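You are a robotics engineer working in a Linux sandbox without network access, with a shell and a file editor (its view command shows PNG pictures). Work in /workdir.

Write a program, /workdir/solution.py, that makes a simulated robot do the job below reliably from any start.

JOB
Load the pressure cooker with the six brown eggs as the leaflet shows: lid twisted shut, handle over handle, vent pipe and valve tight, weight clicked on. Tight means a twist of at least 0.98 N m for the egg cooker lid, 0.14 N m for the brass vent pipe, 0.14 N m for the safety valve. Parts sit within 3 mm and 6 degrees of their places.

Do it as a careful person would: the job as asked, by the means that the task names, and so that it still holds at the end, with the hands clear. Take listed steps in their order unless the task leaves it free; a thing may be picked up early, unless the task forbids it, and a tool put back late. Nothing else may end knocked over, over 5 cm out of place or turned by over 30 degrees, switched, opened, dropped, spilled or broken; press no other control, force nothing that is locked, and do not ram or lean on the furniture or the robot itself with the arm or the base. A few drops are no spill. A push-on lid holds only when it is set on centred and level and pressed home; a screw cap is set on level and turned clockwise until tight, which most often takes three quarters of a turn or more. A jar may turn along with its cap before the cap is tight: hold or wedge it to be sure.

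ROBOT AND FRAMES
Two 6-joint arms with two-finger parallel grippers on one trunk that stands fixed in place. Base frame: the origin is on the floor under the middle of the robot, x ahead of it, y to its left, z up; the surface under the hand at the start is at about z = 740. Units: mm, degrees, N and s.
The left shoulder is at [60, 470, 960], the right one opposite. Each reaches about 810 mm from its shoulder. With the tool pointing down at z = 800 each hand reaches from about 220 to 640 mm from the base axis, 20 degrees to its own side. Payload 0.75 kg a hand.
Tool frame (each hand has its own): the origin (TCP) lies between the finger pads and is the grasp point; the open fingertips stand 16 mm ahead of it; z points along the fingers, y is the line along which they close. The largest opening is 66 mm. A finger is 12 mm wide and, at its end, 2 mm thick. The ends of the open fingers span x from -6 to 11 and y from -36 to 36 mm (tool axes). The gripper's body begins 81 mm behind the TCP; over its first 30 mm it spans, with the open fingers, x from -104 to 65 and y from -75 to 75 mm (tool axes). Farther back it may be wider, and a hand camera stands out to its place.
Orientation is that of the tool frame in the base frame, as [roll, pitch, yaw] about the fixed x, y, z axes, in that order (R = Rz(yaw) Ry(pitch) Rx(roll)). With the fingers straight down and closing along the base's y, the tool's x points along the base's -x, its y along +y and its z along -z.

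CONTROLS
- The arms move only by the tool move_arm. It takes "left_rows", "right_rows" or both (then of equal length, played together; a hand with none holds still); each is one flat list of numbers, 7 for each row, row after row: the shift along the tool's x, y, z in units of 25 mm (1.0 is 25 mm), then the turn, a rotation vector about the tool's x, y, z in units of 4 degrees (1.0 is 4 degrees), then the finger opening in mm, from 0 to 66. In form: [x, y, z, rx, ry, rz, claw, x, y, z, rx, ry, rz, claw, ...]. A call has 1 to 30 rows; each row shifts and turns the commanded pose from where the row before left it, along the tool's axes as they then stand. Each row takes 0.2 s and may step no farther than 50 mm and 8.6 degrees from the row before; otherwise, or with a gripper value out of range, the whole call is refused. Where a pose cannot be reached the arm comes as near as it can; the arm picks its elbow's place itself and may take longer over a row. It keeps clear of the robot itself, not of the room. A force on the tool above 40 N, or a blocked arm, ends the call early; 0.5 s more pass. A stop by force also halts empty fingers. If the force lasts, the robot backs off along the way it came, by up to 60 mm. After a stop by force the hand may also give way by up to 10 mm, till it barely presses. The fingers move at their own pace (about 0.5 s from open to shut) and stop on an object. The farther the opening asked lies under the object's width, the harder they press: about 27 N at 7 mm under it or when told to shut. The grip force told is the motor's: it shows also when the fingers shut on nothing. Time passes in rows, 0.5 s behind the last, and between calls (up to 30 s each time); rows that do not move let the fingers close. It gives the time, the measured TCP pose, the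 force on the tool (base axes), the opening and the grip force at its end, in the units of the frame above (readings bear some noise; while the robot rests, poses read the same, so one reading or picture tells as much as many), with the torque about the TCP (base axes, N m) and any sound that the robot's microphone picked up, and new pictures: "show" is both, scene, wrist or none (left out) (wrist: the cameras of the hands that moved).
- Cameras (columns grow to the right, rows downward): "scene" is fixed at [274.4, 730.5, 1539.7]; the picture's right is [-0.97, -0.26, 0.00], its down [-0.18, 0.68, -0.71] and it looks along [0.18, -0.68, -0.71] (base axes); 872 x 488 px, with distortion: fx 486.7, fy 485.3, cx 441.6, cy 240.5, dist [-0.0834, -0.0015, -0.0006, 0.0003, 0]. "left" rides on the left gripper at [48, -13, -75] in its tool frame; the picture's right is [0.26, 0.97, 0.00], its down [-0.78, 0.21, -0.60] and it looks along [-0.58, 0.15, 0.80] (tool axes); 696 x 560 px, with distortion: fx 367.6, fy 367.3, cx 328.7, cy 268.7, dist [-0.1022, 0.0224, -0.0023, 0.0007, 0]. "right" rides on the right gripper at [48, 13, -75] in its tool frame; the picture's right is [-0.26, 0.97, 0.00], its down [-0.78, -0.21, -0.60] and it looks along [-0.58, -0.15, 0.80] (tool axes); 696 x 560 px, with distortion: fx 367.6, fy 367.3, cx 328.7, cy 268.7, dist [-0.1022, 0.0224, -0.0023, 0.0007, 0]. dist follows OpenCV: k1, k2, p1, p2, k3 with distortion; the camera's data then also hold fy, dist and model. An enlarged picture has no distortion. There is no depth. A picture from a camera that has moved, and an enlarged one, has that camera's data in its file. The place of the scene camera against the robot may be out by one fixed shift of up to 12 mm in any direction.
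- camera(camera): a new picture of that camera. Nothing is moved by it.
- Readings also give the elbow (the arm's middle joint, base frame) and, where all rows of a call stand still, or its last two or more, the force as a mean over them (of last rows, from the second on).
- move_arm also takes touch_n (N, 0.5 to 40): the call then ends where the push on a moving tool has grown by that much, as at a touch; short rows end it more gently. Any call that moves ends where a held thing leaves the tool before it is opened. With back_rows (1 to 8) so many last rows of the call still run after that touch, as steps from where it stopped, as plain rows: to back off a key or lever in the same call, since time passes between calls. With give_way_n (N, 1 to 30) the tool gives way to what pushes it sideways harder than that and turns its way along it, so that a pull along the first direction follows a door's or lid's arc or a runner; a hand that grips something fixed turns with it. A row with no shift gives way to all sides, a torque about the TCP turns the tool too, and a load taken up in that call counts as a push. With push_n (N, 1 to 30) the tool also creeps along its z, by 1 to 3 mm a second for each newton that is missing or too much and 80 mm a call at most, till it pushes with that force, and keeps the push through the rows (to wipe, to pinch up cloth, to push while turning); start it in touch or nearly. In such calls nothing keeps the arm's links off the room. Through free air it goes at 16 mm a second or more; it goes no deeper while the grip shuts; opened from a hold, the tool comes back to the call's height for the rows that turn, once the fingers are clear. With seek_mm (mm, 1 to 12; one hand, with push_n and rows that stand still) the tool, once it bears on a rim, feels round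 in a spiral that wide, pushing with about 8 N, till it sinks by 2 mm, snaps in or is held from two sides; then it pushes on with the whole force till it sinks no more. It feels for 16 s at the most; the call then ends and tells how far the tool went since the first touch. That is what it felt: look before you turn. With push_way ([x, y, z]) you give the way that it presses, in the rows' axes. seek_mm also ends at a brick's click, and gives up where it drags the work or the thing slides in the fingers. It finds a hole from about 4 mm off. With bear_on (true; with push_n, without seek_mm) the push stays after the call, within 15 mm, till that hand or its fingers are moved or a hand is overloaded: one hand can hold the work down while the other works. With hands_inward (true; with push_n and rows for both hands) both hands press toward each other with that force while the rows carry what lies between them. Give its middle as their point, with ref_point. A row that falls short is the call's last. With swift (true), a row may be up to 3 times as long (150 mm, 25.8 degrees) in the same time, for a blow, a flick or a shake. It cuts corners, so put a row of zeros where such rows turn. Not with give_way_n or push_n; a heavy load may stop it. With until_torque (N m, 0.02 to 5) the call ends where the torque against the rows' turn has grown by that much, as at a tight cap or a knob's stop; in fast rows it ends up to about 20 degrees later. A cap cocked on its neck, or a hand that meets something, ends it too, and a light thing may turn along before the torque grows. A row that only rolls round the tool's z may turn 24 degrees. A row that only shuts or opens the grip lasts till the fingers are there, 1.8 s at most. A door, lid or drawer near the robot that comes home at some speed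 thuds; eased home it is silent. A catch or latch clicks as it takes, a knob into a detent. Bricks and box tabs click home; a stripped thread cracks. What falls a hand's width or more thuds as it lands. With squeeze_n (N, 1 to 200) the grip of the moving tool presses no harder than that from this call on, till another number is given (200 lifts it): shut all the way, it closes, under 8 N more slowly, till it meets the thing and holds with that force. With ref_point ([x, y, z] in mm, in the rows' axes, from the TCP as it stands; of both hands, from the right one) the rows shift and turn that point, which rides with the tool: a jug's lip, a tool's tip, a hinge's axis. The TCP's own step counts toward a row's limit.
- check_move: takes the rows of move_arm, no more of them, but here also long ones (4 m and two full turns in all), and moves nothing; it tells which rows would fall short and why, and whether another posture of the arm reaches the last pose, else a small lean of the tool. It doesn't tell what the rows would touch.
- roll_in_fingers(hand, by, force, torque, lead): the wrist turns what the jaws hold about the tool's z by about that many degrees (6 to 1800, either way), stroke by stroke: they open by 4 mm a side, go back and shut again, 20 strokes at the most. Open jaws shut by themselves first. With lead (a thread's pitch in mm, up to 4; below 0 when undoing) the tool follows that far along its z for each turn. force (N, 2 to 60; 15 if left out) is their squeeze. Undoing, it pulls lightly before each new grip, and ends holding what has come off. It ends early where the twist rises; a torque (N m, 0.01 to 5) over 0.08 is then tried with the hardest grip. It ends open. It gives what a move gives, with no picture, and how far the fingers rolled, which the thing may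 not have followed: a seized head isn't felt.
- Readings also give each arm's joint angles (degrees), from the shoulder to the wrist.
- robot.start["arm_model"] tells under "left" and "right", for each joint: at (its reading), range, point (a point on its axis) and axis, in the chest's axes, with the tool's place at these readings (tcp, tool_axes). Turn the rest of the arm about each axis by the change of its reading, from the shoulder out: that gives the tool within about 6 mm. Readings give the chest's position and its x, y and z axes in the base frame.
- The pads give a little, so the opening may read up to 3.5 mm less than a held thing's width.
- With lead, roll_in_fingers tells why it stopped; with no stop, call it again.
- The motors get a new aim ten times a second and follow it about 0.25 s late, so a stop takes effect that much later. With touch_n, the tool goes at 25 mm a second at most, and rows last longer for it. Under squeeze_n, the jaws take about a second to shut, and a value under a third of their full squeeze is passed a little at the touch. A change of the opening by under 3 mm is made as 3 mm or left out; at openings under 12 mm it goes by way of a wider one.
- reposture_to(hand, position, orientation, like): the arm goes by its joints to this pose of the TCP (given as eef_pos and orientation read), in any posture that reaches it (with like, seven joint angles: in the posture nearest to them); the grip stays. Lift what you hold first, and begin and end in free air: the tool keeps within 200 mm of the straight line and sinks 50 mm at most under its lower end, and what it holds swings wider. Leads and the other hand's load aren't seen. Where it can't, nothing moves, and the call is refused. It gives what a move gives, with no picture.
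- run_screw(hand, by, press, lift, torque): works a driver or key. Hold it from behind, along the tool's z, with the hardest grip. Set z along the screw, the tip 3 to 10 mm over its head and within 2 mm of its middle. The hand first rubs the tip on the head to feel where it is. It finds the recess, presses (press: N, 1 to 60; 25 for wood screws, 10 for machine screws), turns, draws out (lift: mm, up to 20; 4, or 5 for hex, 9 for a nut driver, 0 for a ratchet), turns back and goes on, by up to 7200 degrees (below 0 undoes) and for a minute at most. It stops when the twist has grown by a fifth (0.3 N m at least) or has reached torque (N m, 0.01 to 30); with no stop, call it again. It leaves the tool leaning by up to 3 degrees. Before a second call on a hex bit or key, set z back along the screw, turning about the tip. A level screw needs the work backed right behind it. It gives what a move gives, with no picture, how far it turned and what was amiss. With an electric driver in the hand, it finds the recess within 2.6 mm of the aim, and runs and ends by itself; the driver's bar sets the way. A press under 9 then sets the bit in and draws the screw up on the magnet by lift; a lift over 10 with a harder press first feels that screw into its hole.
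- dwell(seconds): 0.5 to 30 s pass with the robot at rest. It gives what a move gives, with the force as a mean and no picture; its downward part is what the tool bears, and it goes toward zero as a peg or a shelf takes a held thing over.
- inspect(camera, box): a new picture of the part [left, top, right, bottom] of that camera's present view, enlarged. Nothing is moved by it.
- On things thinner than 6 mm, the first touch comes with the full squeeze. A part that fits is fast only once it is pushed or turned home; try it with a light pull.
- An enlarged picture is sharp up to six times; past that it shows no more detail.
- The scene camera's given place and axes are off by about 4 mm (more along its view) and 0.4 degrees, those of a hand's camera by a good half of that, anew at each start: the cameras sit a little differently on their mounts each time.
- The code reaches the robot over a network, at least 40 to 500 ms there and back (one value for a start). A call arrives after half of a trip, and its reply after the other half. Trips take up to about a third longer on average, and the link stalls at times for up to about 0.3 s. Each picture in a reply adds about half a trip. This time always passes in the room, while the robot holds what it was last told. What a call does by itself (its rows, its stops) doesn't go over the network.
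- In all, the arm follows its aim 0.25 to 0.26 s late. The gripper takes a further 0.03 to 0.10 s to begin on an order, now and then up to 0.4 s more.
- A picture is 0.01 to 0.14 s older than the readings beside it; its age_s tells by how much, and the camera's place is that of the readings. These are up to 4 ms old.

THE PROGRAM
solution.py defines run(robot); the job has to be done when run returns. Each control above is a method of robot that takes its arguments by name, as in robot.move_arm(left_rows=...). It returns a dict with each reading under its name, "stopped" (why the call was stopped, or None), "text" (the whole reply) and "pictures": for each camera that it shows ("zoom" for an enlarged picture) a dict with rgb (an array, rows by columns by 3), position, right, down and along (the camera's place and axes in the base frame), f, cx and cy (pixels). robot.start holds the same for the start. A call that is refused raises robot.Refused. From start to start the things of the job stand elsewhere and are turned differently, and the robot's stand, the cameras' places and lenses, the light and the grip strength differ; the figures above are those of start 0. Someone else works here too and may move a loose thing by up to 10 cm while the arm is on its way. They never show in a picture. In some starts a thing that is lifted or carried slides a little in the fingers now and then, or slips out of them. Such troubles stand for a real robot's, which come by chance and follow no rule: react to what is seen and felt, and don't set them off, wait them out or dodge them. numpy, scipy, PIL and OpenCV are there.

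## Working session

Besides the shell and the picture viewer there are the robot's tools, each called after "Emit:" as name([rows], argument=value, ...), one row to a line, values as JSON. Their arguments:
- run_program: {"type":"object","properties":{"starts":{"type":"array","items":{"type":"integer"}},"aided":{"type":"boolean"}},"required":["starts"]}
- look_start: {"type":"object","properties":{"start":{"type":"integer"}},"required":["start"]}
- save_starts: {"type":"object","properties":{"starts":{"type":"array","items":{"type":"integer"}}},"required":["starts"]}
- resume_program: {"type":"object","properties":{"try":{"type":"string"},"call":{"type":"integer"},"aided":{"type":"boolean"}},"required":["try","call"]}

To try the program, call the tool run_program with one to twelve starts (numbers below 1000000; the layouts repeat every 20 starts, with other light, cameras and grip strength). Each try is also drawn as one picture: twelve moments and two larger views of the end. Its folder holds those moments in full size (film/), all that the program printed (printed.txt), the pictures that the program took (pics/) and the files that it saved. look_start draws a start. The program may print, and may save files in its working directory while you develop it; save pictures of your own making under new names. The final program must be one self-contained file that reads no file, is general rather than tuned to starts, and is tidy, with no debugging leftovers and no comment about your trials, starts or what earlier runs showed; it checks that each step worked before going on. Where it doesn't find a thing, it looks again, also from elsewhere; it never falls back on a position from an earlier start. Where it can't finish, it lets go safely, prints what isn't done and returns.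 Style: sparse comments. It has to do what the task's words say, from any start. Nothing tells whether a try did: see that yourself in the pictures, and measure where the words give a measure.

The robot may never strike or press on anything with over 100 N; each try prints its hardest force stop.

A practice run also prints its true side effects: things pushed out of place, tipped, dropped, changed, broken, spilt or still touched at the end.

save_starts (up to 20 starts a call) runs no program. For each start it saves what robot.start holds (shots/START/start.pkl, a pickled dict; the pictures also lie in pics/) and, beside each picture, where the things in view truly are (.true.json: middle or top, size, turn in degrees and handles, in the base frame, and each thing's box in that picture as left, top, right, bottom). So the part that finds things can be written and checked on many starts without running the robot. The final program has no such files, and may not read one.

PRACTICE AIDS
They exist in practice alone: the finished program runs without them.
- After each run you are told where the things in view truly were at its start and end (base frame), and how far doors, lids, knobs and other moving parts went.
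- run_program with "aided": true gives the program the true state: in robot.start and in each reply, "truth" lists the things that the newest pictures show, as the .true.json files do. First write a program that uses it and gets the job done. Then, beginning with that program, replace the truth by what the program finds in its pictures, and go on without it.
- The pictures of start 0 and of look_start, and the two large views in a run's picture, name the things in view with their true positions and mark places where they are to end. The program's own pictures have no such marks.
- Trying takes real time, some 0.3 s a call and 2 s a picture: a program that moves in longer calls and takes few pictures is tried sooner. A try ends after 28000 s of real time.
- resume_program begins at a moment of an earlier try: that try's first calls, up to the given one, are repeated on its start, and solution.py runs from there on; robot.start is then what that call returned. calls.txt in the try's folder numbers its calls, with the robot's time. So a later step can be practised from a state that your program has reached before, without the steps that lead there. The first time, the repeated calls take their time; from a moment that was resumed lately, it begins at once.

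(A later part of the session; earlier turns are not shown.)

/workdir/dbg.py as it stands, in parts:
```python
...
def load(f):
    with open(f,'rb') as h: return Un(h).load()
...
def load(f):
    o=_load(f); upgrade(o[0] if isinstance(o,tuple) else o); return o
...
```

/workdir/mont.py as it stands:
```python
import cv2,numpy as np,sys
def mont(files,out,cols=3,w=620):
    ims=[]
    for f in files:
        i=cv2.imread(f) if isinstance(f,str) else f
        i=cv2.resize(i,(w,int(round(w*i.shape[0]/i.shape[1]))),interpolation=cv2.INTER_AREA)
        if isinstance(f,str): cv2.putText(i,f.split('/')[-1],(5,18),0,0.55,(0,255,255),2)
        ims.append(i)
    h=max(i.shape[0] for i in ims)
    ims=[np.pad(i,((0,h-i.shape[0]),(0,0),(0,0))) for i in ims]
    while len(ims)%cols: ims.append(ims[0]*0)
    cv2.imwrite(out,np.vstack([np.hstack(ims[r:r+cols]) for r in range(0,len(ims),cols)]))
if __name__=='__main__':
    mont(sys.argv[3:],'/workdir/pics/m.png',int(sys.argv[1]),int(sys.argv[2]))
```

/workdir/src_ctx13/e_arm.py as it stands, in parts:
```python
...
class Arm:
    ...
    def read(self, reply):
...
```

View /workdir/runs/060_start82/film.png

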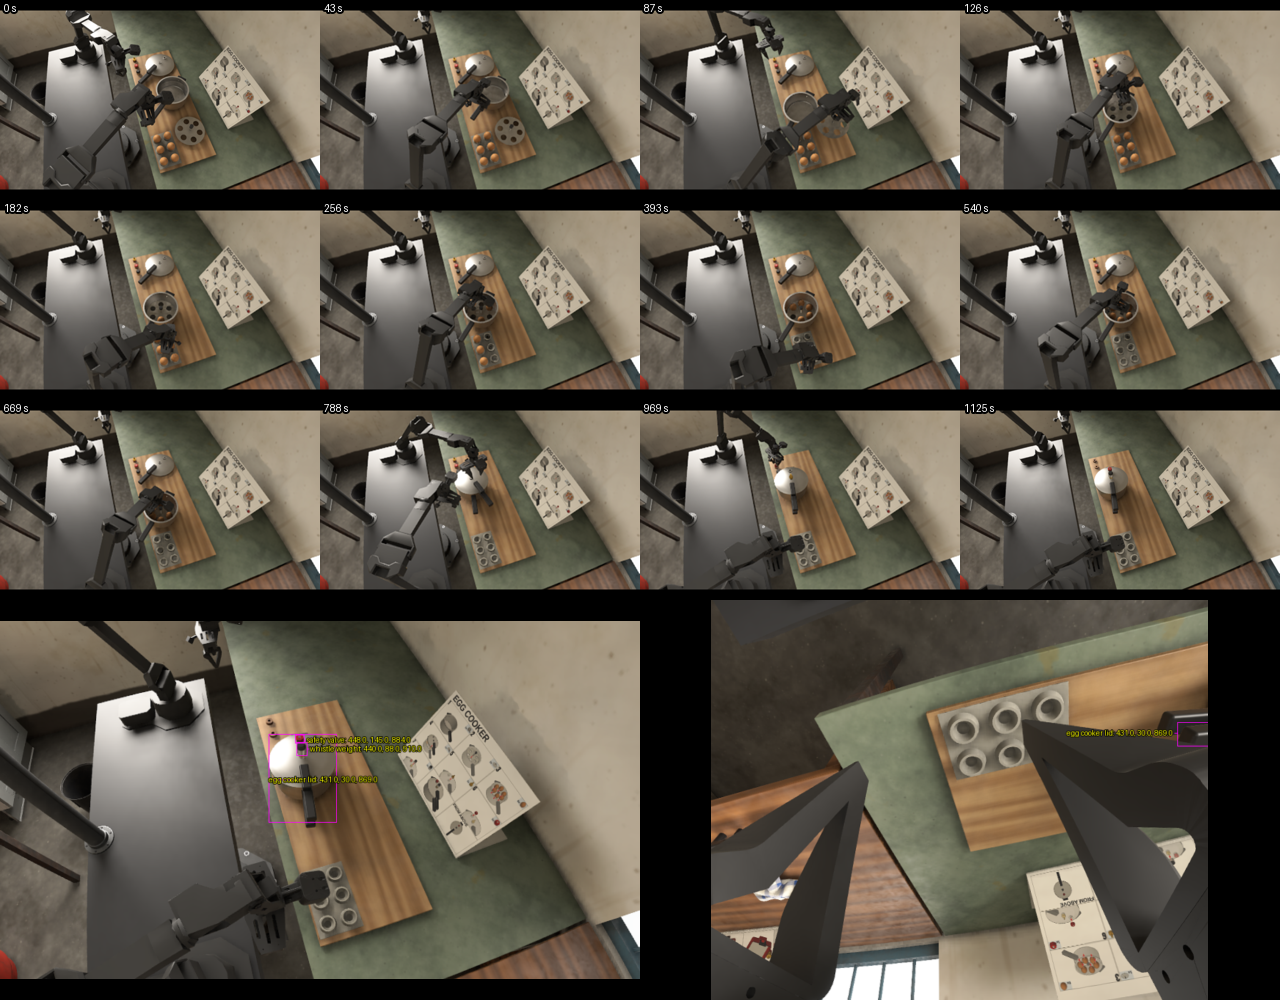

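```bash
cd /workdir; ls runs/060_start78/pics | head -8; ls runs/060_start78/pics | tail -4; python3 - <<'E'
import json,glob
fs=sorted(glob.glob('/workdir/runs/060_start78/pics/*.json'))
print(len(fs)); print(open(fs[60]).read()[:600])
E
cat src/d_world.py
```

```text
000_left.json
000_left.png
000_right.json
000_right.png
000_scene.json
000_scene.png
003_right.json
003_right.png
652_left.json
652_left.png
664_left.json
664_left.png
111
{"position": [549.4, -152.2, 968.5], "right": [-0.498, -0.867, -0.0206], "down": [-0.5698, 0.3092, 0.7614], "along": [-0.6537, 0.3909, -0.648], "f": 367.6, "cx": 328.7, "cy": 268.7, "fy": 367.3, "dist": [-0.1022, 0.0224, -0.0023, 0.0007, 0], "model": "radial", "age_s": 0.122}


# ---------------------------------------------------------------- the estimate

class Fit(namedtuple('Fit', 'share surprise count whole state cover')):
    """Share of the visible edge points that match, share of the thing in view, and the estimate it gives."""

    def merit(self):
        return self.share - self.surprise / 150


class Thing:
    """A part with its estimated pose: in the base frame, or relative to the hand or part that holds it."""

    def __init__(self, world, name, shape, rest=0.0, period=0, tint=None, width=0.0, squeeze=200, heft=0.3):
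        self.world, self.name, self.shape, self.rest = world, name, shape, rest
        self.period, self.tint, self.width, self.squeeze, self.heft = period, tint, width, squeeze, heft
        self.home, self.stand = None, None
        self.slot = world.add(np.ones(6))
        self.base, self.holder, self.shown, self.watched = None, None, True, True
        self.solids = [piece for piece in shape if isinstance(piece, Solid)]
        self.radius = self.solids[0].radius if self.solids else 60.0
        world.things.append(self)

    def put(self, pose, shift, turn, rise=0.4, lean=0.2, holder=None):
        self.base, self.holder = inverse(holder.pose) @ pose if holder else pose, holder
        self.world.reset(self.slot, [shift, shift, rise, lean, lean, turn])

    def disturb(self, scale=1.0):
        """Allows for the thing, and what it rests on, having moved a little."""
        if self.carried:
            self.world.loosen(self.slot, scale * np.array([3, 1, 5, 3, 6, 3]))
        elif self.holder:
            self.world.loosen(self.slot, scale * np.array([1, 1, 1, 0.5, 0.5, 4]))
            self.holder.disturb(scale)
        else:
            self.world.loosen(self.slot, scale * np.array([4, 4, 0, 0, 0, 3]))

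    @property
    def carried(self):
        return isinstance(self.holder, Arm)

    @property
    def fallen(self):
        return bool(self.tint) and not self.holder and slant(self.pose) > (10 if self.footed else 30)

    @property
    def footed(self):
        return self.shape is not EGG

    @property
    def burden(self):
        return self.heft + sum(other.heft for other in self.world.things if other.holder is self)

    @property
    def waist(self):
        return self.solids[0].middle + 1.5 * UP

    @property
    def local(self):
        return nudged(self.base, self.world.state[self.slot])

    @property
    def pose(self):
        return self.holder.pose @ self.local if self.holder else self.local

    @property
    def place(self):
        return self.pose[:3, 3]

    @property
    def yaw(self):
        return bearing(self.pose[:3, 0])

    def linked(self):
        """The pose, and how it depends on the filter's state."""
        link = np.zeros((6, len(self.world.state)))
        link[:, self.slot] = np.eye(6)
        if not self.holder:
            return self.local, link
        hand, hand_link = self.holder.linked()
        pose = hand @ self.local
        return pose, both(hand[:3, :3]) @ link + lever(pose[:3, 3] - hand[:3, 3]) @ hand_link

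    def heights(self):
        heights = apply(self.pose, np.vstack([solid.points for solid in self.solids]))[:, 2]
        return heights.min(), heights.max()

    def distance(self, points):
        points = apply(inverse(self.pose), points)
        return np.min([solid.distance(points) for solid in self.solids], axis=0)


class World:
    """Kalman filter over the arms' errors and the things' poses, fed by edge fits."""

    SPACING = 7

    def __init__(self):
        self.state, self.cover, self.things, self.arms = np.zeros(0), np.zeros((0, 0)), [], []
        self.scatter, self.dice = self.add(np.ones(6)), np.random.default_rng(0)

    def add(self, deviations):
        slot = slice(len(self.state), len(self.state) + 6)
        self.state, self.cover = np.pad(self.state, (0, 6)), np.pad(self.cover, (0, 6))
        self.reset(slot, deviations)
        return slot

    def reset(self, slot, deviations, keep=0.0):
        self.state[slot] *= keep
        self.cover[slot] *= keep
        self.cover[:, slot] *= keep
        self.loosen(slot, np.sqrt(1 - keep ** 2) * np.array(deviations, float))

    def loosen(self, slot, deviations):
        self.cover[slot, slot] += np.diag(np.array(deviations, float) ** 2)

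    def pin(self, thing, place):
        """Takes it as measured that the thing sits level at `place` on its holder."""
        rows = slice(thing.slot.start, thing.slot.stop - 1)
        gain = self.cover[:, rows] @ inverse(self.cover[rows, rows] + np.diag([0.5, 0.5, 0.3, 0.1, 0.1]) ** 2)
        self.state = self.state + gain @ between(thing.local, flat(place, bearing(thing.local[:3, 0])))[:5]
        self.cover = self.cover - gain @ self.cover[rows]

    def present(self):
        return [thing for thing in self.things if thing.base is not None and thing.shown]

    def relative(self, arm, thing):
        """Pose of the thing in the camera, and how its twist depends on the state."""
        (hand, hand_link), (pose, link), seat = arm.linked(), thing.linked(), arm.camera_seat()
        link = both(hand[:3, :3].T) @ (link - lever(pose[:3, 3] - hand[:3, 3]) @ hand_link)
        in_hand = inverse(hand) @ pose
        link[:, arm.seat] = -lever(in_hand[:3, 3] - seat[:3, 3])
        link = both(seat[:3, :3].T) @ link
        link[:, self.scatter] = np.eye(6)
        return nudged(inverse(seat) @ in_hand, self.state[self.scatter]), link

    def edges(self, arm, thing, picture):
        """The thing's edge points in its own axes: tangents, which of them show, which tell its yaw, weight."""
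        eye, pose, wanted = arm.camera[:3, 3], thing.pose, self.SPACING / picture.focal
        points, tangents, centred, spacing = outline(thing.shape, apply(inverse(pose), eye), wanted)
        shown = np.ones(len(points), bool)
        for other in self.present():
            if other is not thing:
                back = inverse(other.pose)
                there, eye_there = apply(back @ pose, points), apply(back, eye)
                for solid in other.solids:
                    shown &= ~solid.hides(eye_there, there)
        return points, tangents, shown, ~centred, spacing / wanted

    def fit(self, arm, thing, picture, start=0.0):
        """Fits the thing's edges, beginning the twist `start` away from the estimate, which stays as it is."""
        self.reset(self.scatter, np.zeros(6))
        ray = self.relative(arm, thing)[0][:3, 3]
        self.loosen(self.scatter, [0.15 + norm(ray) / 1500] * 3 + [0.25] * 3)
        self.cover[:3, :3] += np.outer(ray, ray) * (0.002 + 0.3 * norm(ray) / picture.focal / thing.radius) ** 2
        prior, result = self.state.copy(), Fit(0.0, 0.0, 0, 0.0, None, None)
        self.state[self.scatter] = start
        for step, reach in enumerate((6, 4, 3, 2, 2)):
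            pose, link = self.relative(arm, thing)
            if step % 2 == 0:
                points, tangents, free, telling, weight = self.edges(arm, thing, picture)
            seen = apply(pose, points)
            shown = free & picture.shows(seen)
            if shown.sum() < 20:
                break
            seen = seen[shown]
            normals = picture.normals(seen, tangents[shown] @ pose[:3, :3].T)
            offsets = picture.offsets(seen, normals, reach)
            weights = weight * np.nan_to_num(1 / (1 + (offsets / (0.4 + reach / 4)) ** 2) ** 2)
            slope = np.c_[normals, -(normals * seen[:, :2]).sum(1) / seen[:, 2]] * picture.focal / seen[:, 2:]
            slope = np.c_[slope, np.radians(np.cross(seen - pose[:3, 3], slope))]
            information = slope.T * weights @ slope
            pull = slope.T @ (weights * np.nan_to_num(offsets)) + information @ link @ (self.state - prior)
            spread = link @ self.cover @ link.T
            blend = inverse(np.eye(6) + information @ spread)
            gain = self.cover @ link.T @ blend
            self.state = prior + gain @ pull
        else:
            match = (np.abs(offsets) < 1.3) & (picture.closeness(seen, normals, 2.5) > 0)
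            self.last = seen, match  # dev
            share, whole = match.sum() / (len(match) + 6), shown.mean()
            if thing.period:
                whole = min(whole, shown[telling].mean())
                share = min(share, (match[telling[shown]].sum() + 8) / (telling[shown].sum() + 8) + 0.1)
            result = Fit(share, blend @ pull @ spread @ blend @ pull, len(match), whole, self.state,
                         self.cover - gain @ information @ link @ self.cover)
        self.state = prior
        return result

    def rate(self, view, thing, picture, pose, shifts, turns=(0,), any_yaw=False):
        """How well the outline lies on the picture's edges, for each turn and shift from `pose`."""
        points, tangents, keep, _ = outline(thing.shape, inverse(view @ pose)[:3, 3], 10 / picture.focal)
        if any_yaw and thing.radius > 50:
            keep |= keep.sum() < 25
            points, tangents = points[keep][::1 + keep.sum() // 120], tangents[keep][::1 + keep.sum() // 120]
        rates = []
        for angle in turns:
            seen_pose = view @ pose @ flat([0, 0, 0], angle)
            seen = apply(seen_pose, points)
            near = picture.closeness(seen + (shifts @ view[:3, :3].T)[:, None],
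                                     picture.normals(seen, tangents @ seen_pose[:3, :3].T), 4.5)
            rates.append(self.score(near))
        return np.array(rates)

    @staticmethod
    def score(near):
        return np.nansum(near, 1) / (0.8 * np.isfinite(near).sum(1) + 0.2 * near.shape[1] + 3)

    def guesses(self, arm, thing, picture, around, reach, turn, count):
        """Poses near `around` where the thing's outline lies best on the picture's edges."""
        view = inverse(arm.camera)
        rate = partial(self.rate, view, thing, picture)
        found, tile = [], min(reach, 45)
        for block in grid(reach + tile - 1, 2 * tile):
            pose = moved(around, block)
            seen = apply(view, pose[:3, 3])
            if reach > tile and not (within_table(pose[:3, 3]) and span(seen) < 1.4 * seen[2] and norm(seen) < 650):
                continue
            shifts = grid(tile, min(tile, 2.5 * norm(seen) / picture.focal))
            rates = rate(pose, shifts, any_yaw=turn > 4)[0]
            for _ in range(min(count, 6)):
                best = shifts[rates.argmax()]
                found.append((rates.max(), moved(pose, best)))
                rates[norm(shifts - best, axis=1) < 8] = 0
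        found = sorted(found, key=lambda item: -item[0])[:2 * count]
        if thing.period and turn > 1:
            turn, fine = min(turn, thing.period / 2), np.arange(-10, 10.1, 1.25)
            fine, shifts = fine[np.abs(fine) <= turn], grid(2, 2)
            for k, (_, pose) in enumerate(found):
                options = []
                for angle in np.arange(-((turn + 9) // 20), (turn + 9) // 20 + 1) * 20:
                    rates = rate(pose @ flat([0, 0, 0], angle), shifts, fine)
                    i, j = np.unravel_index(rates.argmax(), rates.shape)
                    options.append((rates.max(), moved(pose, shifts[j]) @ flat([0, 0, 0], angle + fine[i])))
                found[k] = max(options, key=lambda item: item[0])
        return [pose for merit, pose in sorted(found, key=lambda item: -item[0])[:count] if merit > 0.15]

    def accept(self, fit, trust=1.0):
        """Takes a fit in; `trust` is the chance that it is right."""
        change = fit.state - self.state
        cover = trust * fit.cover + (1 - trust) * (self.cover + trust * np.outer(change, change))
        self.state, self.cover = self.state + trust * change, (cover + cover.T) / 2

    def likely(self, arm, thing, picture):
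        """Twists within the present doubt that lay the thing's outline well on the picture's edges."""
        self.reset(self.scatter, [0.4] * 3 + [0.3] * 3)
        pose, link = self.relative(arm, thing)
        points, tangents, free, _, _ = self.edges(arm, thing, picture)
        points, tangents = ((part[free] @ pose[:3, :3].T)[::1 + free.sum() // 150] for part in (points, tangents))
        normals = picture.normals(points + pose[:3, 3], tangents)
        root = np.linalg.cholesky(link @ self.cover @ link.T)
        draws = np.zeros((1, 6))
        for spread, reach, keep in ((1.3, 7, 16), (0.45, 4.5, 8), (0.2, 3, 6), (0.08, 2, 4)):
            draws = draws[:, None] + spread * self.dice.normal(size=(len(draws), 1200 // len(draws), 6))
            twists = draws.reshape(-1, 6) @ root.T
            turns = Rotation.from_rotvec(twists[:, 3:], degrees=True).as_matrix()
            seen = points @ turns.swapaxes(1, 2) + (pose[:3, 3] + twists[:, :3])[:, None]
            rates = self.score(picture.closeness(seen, normals, reach)).reshape(draws.shape[:2])
            rates -= (draws ** 2).sum(2) / 300
            if len(draws) > 1:
                best = np.arange(len(draws)), rates.argmax(1)
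                draws, rates = draws[best], rates[best]
            draws = draws.reshape(-1, 6)[np.argsort(-rates.ravel())[:keep]]
        return draws @ root.T

    def best_fit(self, arm, thing, picture):
        """The best fit within the estimate's present doubt."""
        fit = self.fit(arm, thing, picture)
        if fit.share > 0.85:
            return fit
        return max([fit] + [self.fit(arm, thing, picture, start) for start in self.likely(arm, thing, picture)],
                   key=Fit.merit)

    def track(self, arm, thing, picture, least=0.5):
        """Refines a thing that is about where it should be. Returns whether it was seen, None if hidden."""
        pose = inverse(arm.camera) @ thing.pose
        if not (pose[2, 3] > 0 and norm(pose[:3, 3]) < 350 + 3 * thing.radius):
            return None
        points, _, free, _, _ = self.edges(arm, thing, picture)
        if (free & picture.shows(apply(pose, points))).sum() < 24:
            return None
        fit = self.best_fit(arm, thing, picture)
        if fit.merit() < 0.72 and thing.shown and (thing.holder is arm or not thing.carried):
            cover = self.cover.copy()
            thing.disturb()
            wider = self.best_fit(arm, thing, picture)
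            if wider.share > 0.72 and wider.surprise > 20:
                self.loosen(arm.offset, np.full(6, 0.7))
                wider = self.best_fit(arm, thing, picture)
            self.cover = cover
            if wider.count >= 30 + thing.radius / 2 and wider.merit() > max(0.62, fit.merit() + 0.16):
                fit = wider
        seen = fit.share >= least and fit.surprise < 30
        self.report('track', arm, thing, picture, fit, seen)  # dev
        if seen:
            self.accept(fit, min(1, (fit.share - 0.38) / 0.27))
        return seen

    def search(self, arm, things, picture, around, reach, riding=False):
        """Finds things of one kind near `around`: on the board, or `riding` on a holder that goes with them."""
        things, found = list(things), []
        around = flat([*around[:2], things[0].place[2] if riding else BOARD + things[0].rest])
        for pose in self.guesses(arm, things[0], picture, around, reach, 180, 2 + 3 * len(things)):
            thing = things[len(found)]
            bottom = thing.holder if riding else thing
            if any(span(other.place - pose[:3, 3]) < 0.75 * (other.radius + thing.radius) for other in self.present()
                   if other not in [*things[len(found):], thing.stand, bottom] and not other.holder):
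                continue
            before = bottom.base, bottom.holder, self.state.copy(), self.cover.copy()
            bottom.put(pose @ inverse(thing.local) if riding else pose, 50, 20)
            fit = self.fit(arm, thing, picture)
            seen = fit.share >= 0.6 and fit.surprise < 30 and fit.whole > 0.5
            self.report('search', arm, thing, picture, fit, seen)  # dev
            if seen:
                self.accept(fit)
                found.append(thing)
                if len(found) == len(things):
                    break
            else:
                bottom.base, bottom.holder, self.state, self.cover = before
        return found

    def tumbled(self, arm, thing, picture, spot, least):
        """Looks for a small thing that lies any way up with its middle near `spot`."""
        view, before = inverse(arm.camera), (thing.base, thing.holder, self.state.copy(), self.cover.copy())
        shifts, rated, fitted = grid(thing.radius, 3 * norm(apply(view, spot)) / picture.focal), [], []
        for axes in [axes for axes in WAYS_UP if thing.footed or axes[2, 2] > -0.4]:
            for turn in range(0, thing.period or 1, 20):
                pose = frame(spot, axes) @ flat(-thing.solids[0].middle, turn)
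                rates = self.rate(view, thing, picture, pose, shifts)[0]
                rated.append((rates.max(), moved(pose, shifts[rates.argmax()])))
        for _, pose in sorted(rated, key=lambda item: -item[0])[:12]:
            for _ in range(2):
                thing.put(pose, 20, 15, 7, 15)
                fit = self.fit(arm, thing, picture)
                pose = nudged(pose, fit.state[thing.slot]) if fit.count else pose
            fitted.append((fit.merit() * min(1, fit.whole / 0.7), pose))
        merit, pose = max(fitted, key=lambda item: item[0])
        self.fitted = fitted  # dev
        if slant(pose) < 10 and thing.footed:
            thing.put(flat(pose[:3, 3], bearing(pose[:3, 0])), 20, 15, 7, 1.5)
        else:
            thing.put(pose, 20, 15, 7, 15)
        fit = self.fit(arm, thing, picture)
        seen = merit > least and fit.share > 0.5 and all(
            norm(other.place - thing.place) > 30 for other in self.present()
            if other is not thing and other.shape is thing.shape)
        self.report('tumbled', arm, thing, picture, fit, seen)  # dev
        if seen:
            self.accept(fit)
        else:
            thing.base, thing.holder, self.state, self.cover = before
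        return seen
```

```bash
cd /workdir; cat > v1.py <<'E'
import json,glob,sys,numpy as np,cv2
from mont import mont
def pics(run):
    out=[]
    for f in sorted(glob.glob(run+'/pics/*.json'),key=lambda f:int(f.split('/')[-1].split('_')[0])):
        d=json.load(open(f)); d['f_']=f[:-5]+'.png'; d['cam']=f.split('_')[-1][:-5]; out.append(d)
    return out
if __name__=='__main__':
    for run in sorted(glob.glob('runs/'+sys.argv[1]))[:1]:
        for d in pics(run):
            if 330<int(d['f_'].split('/')[-1].split('_')[0])<500: print(d['f_'].split('/')[-1],np.round(d['position']),np.round(d['along'],2))
E
python3 v1.py '060_start78'
```

```text
340_right.png [ 345. -378.  922.] [ 0.39 -0.26 -0.88]
344_right.png [ 359. -126.  984.] [ 0.45  0.03 -0.89]
346_right.png [ 357. -127.  939.] [ 0.45  0.03 -0.89]
360_right.png [ 359. -125.  983.] [ 0.45  0.03 -0.89]
362_right.png [ 549. -152.  968.] [-0.65  0.39 -0.65]
364_right.png [ 361. -183.  970.] [ 0.6   0.44 -0.67]
367_right.png [432.  -9. 972.] [ 0.02 -0.67 -0.74]
369_right.png [ 279. -268.  989.] [ 0.52  0.35 -0.78]
371_right.png [ 282. -268.  945.] [ 0.52  0.34 -0.79]
383_left.png [540. 279. 942.] [-0.52 -0.57 -0.63]
385_left.png [543. 279. 909.] [-0.52 -0.57 -0.64]
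395_left.png [ 542.  281. 1007.] [-0.52 -0.57 -0.63]
407_right.png [ 384. -136. 1092.] [ 0.25  0.67 -0.7 ]
409_right.png [ 220. -146. 1045.] [ 0.56  0.46 -0.68]
412_left.png [428.  77. 992.] [ 0.35 -0.72 -0.6 ]
413_right.png [ 220. -146. 1045.] [ 0.56  0.46 -0.68]
417_right.png [ 220. -146. 1045.] [ 0.56  0.46 -0.68]
425_right.png [ 220. -147. 1046.] [ 0.56  0.46 -0.68]
426_left.png [ 424.   77. 1029.] [ 0.37 -0.72 -0.59]
429_left.png [459. 274. 974.] [ 0.01 -0.88 -0.47]
431_left.png [460. 273. 936.] [ 0.02 -0.88 -0.47]
441_right.png [ 478. -127. 1024.] [-0.03  0.8  -0.6 ]
443_right.png [ 478. -130.  981.] [-0.04  0.79 -0.61]
456_left.png [460. 276. 962.] [ 0.02 -0.88 -0.48]
457_right.png [ 376. -129. 1009.] [ 0.38  0.7  -0.61]
460_right.png [ 368.  -94. 1000.] [ 0.43  0.54 -0.73]
462_right.png [369. -96. 962.] [ 0.43  0.54 -0.72]
477_right.png [ 367.  -97. 1001.] [ 0.43  0.53 -0.73]
483_left.png [342. 331. 940.] [ 0.45  0.41 -0.79]
485_left.png [346. 333. 902.] [ 0.45  0.41 -0.79]
496_left.png [346. 334. 898.] [ 0.45  0.42 -0.79]
499_left.png [ 457.   36. 1035.] [-0.26  0.51 -0.82]
```

```bash
cd /workdir; cat > v2.py <<'E'
import sys,glob,cv2,numpy as np
from v1 import pics
from mont import mont
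A,B,C=[],[],[]
def lab(d,run):
    i=cv2.imread(d['f_']); cv2.putText(i,run.split('_')[-1]+' '+d['f_'].split('/')[-1],(8,30),0,1.0,(0,255,255),2); return i
for run in sorted(glob.glob('runs/'+sys.argv[1])):
    p=pics(run); cams=''.join(d['cam'][0] for d in p)
    k=cams.index('l',cams.index('r'*20))
    A.append(lab(p[k-4],run)); C.append(lab(p[k-3],run))
    B.append(lab(p[cams.rindex('r')],run))
mont(A,'pics/vA.png',4,480); mont(B,'pics/vB.png',4,480); mont(C,'pics/vC.png',4,480)
E
python3 v2.py '060_*'
```

```text
(no output)
```

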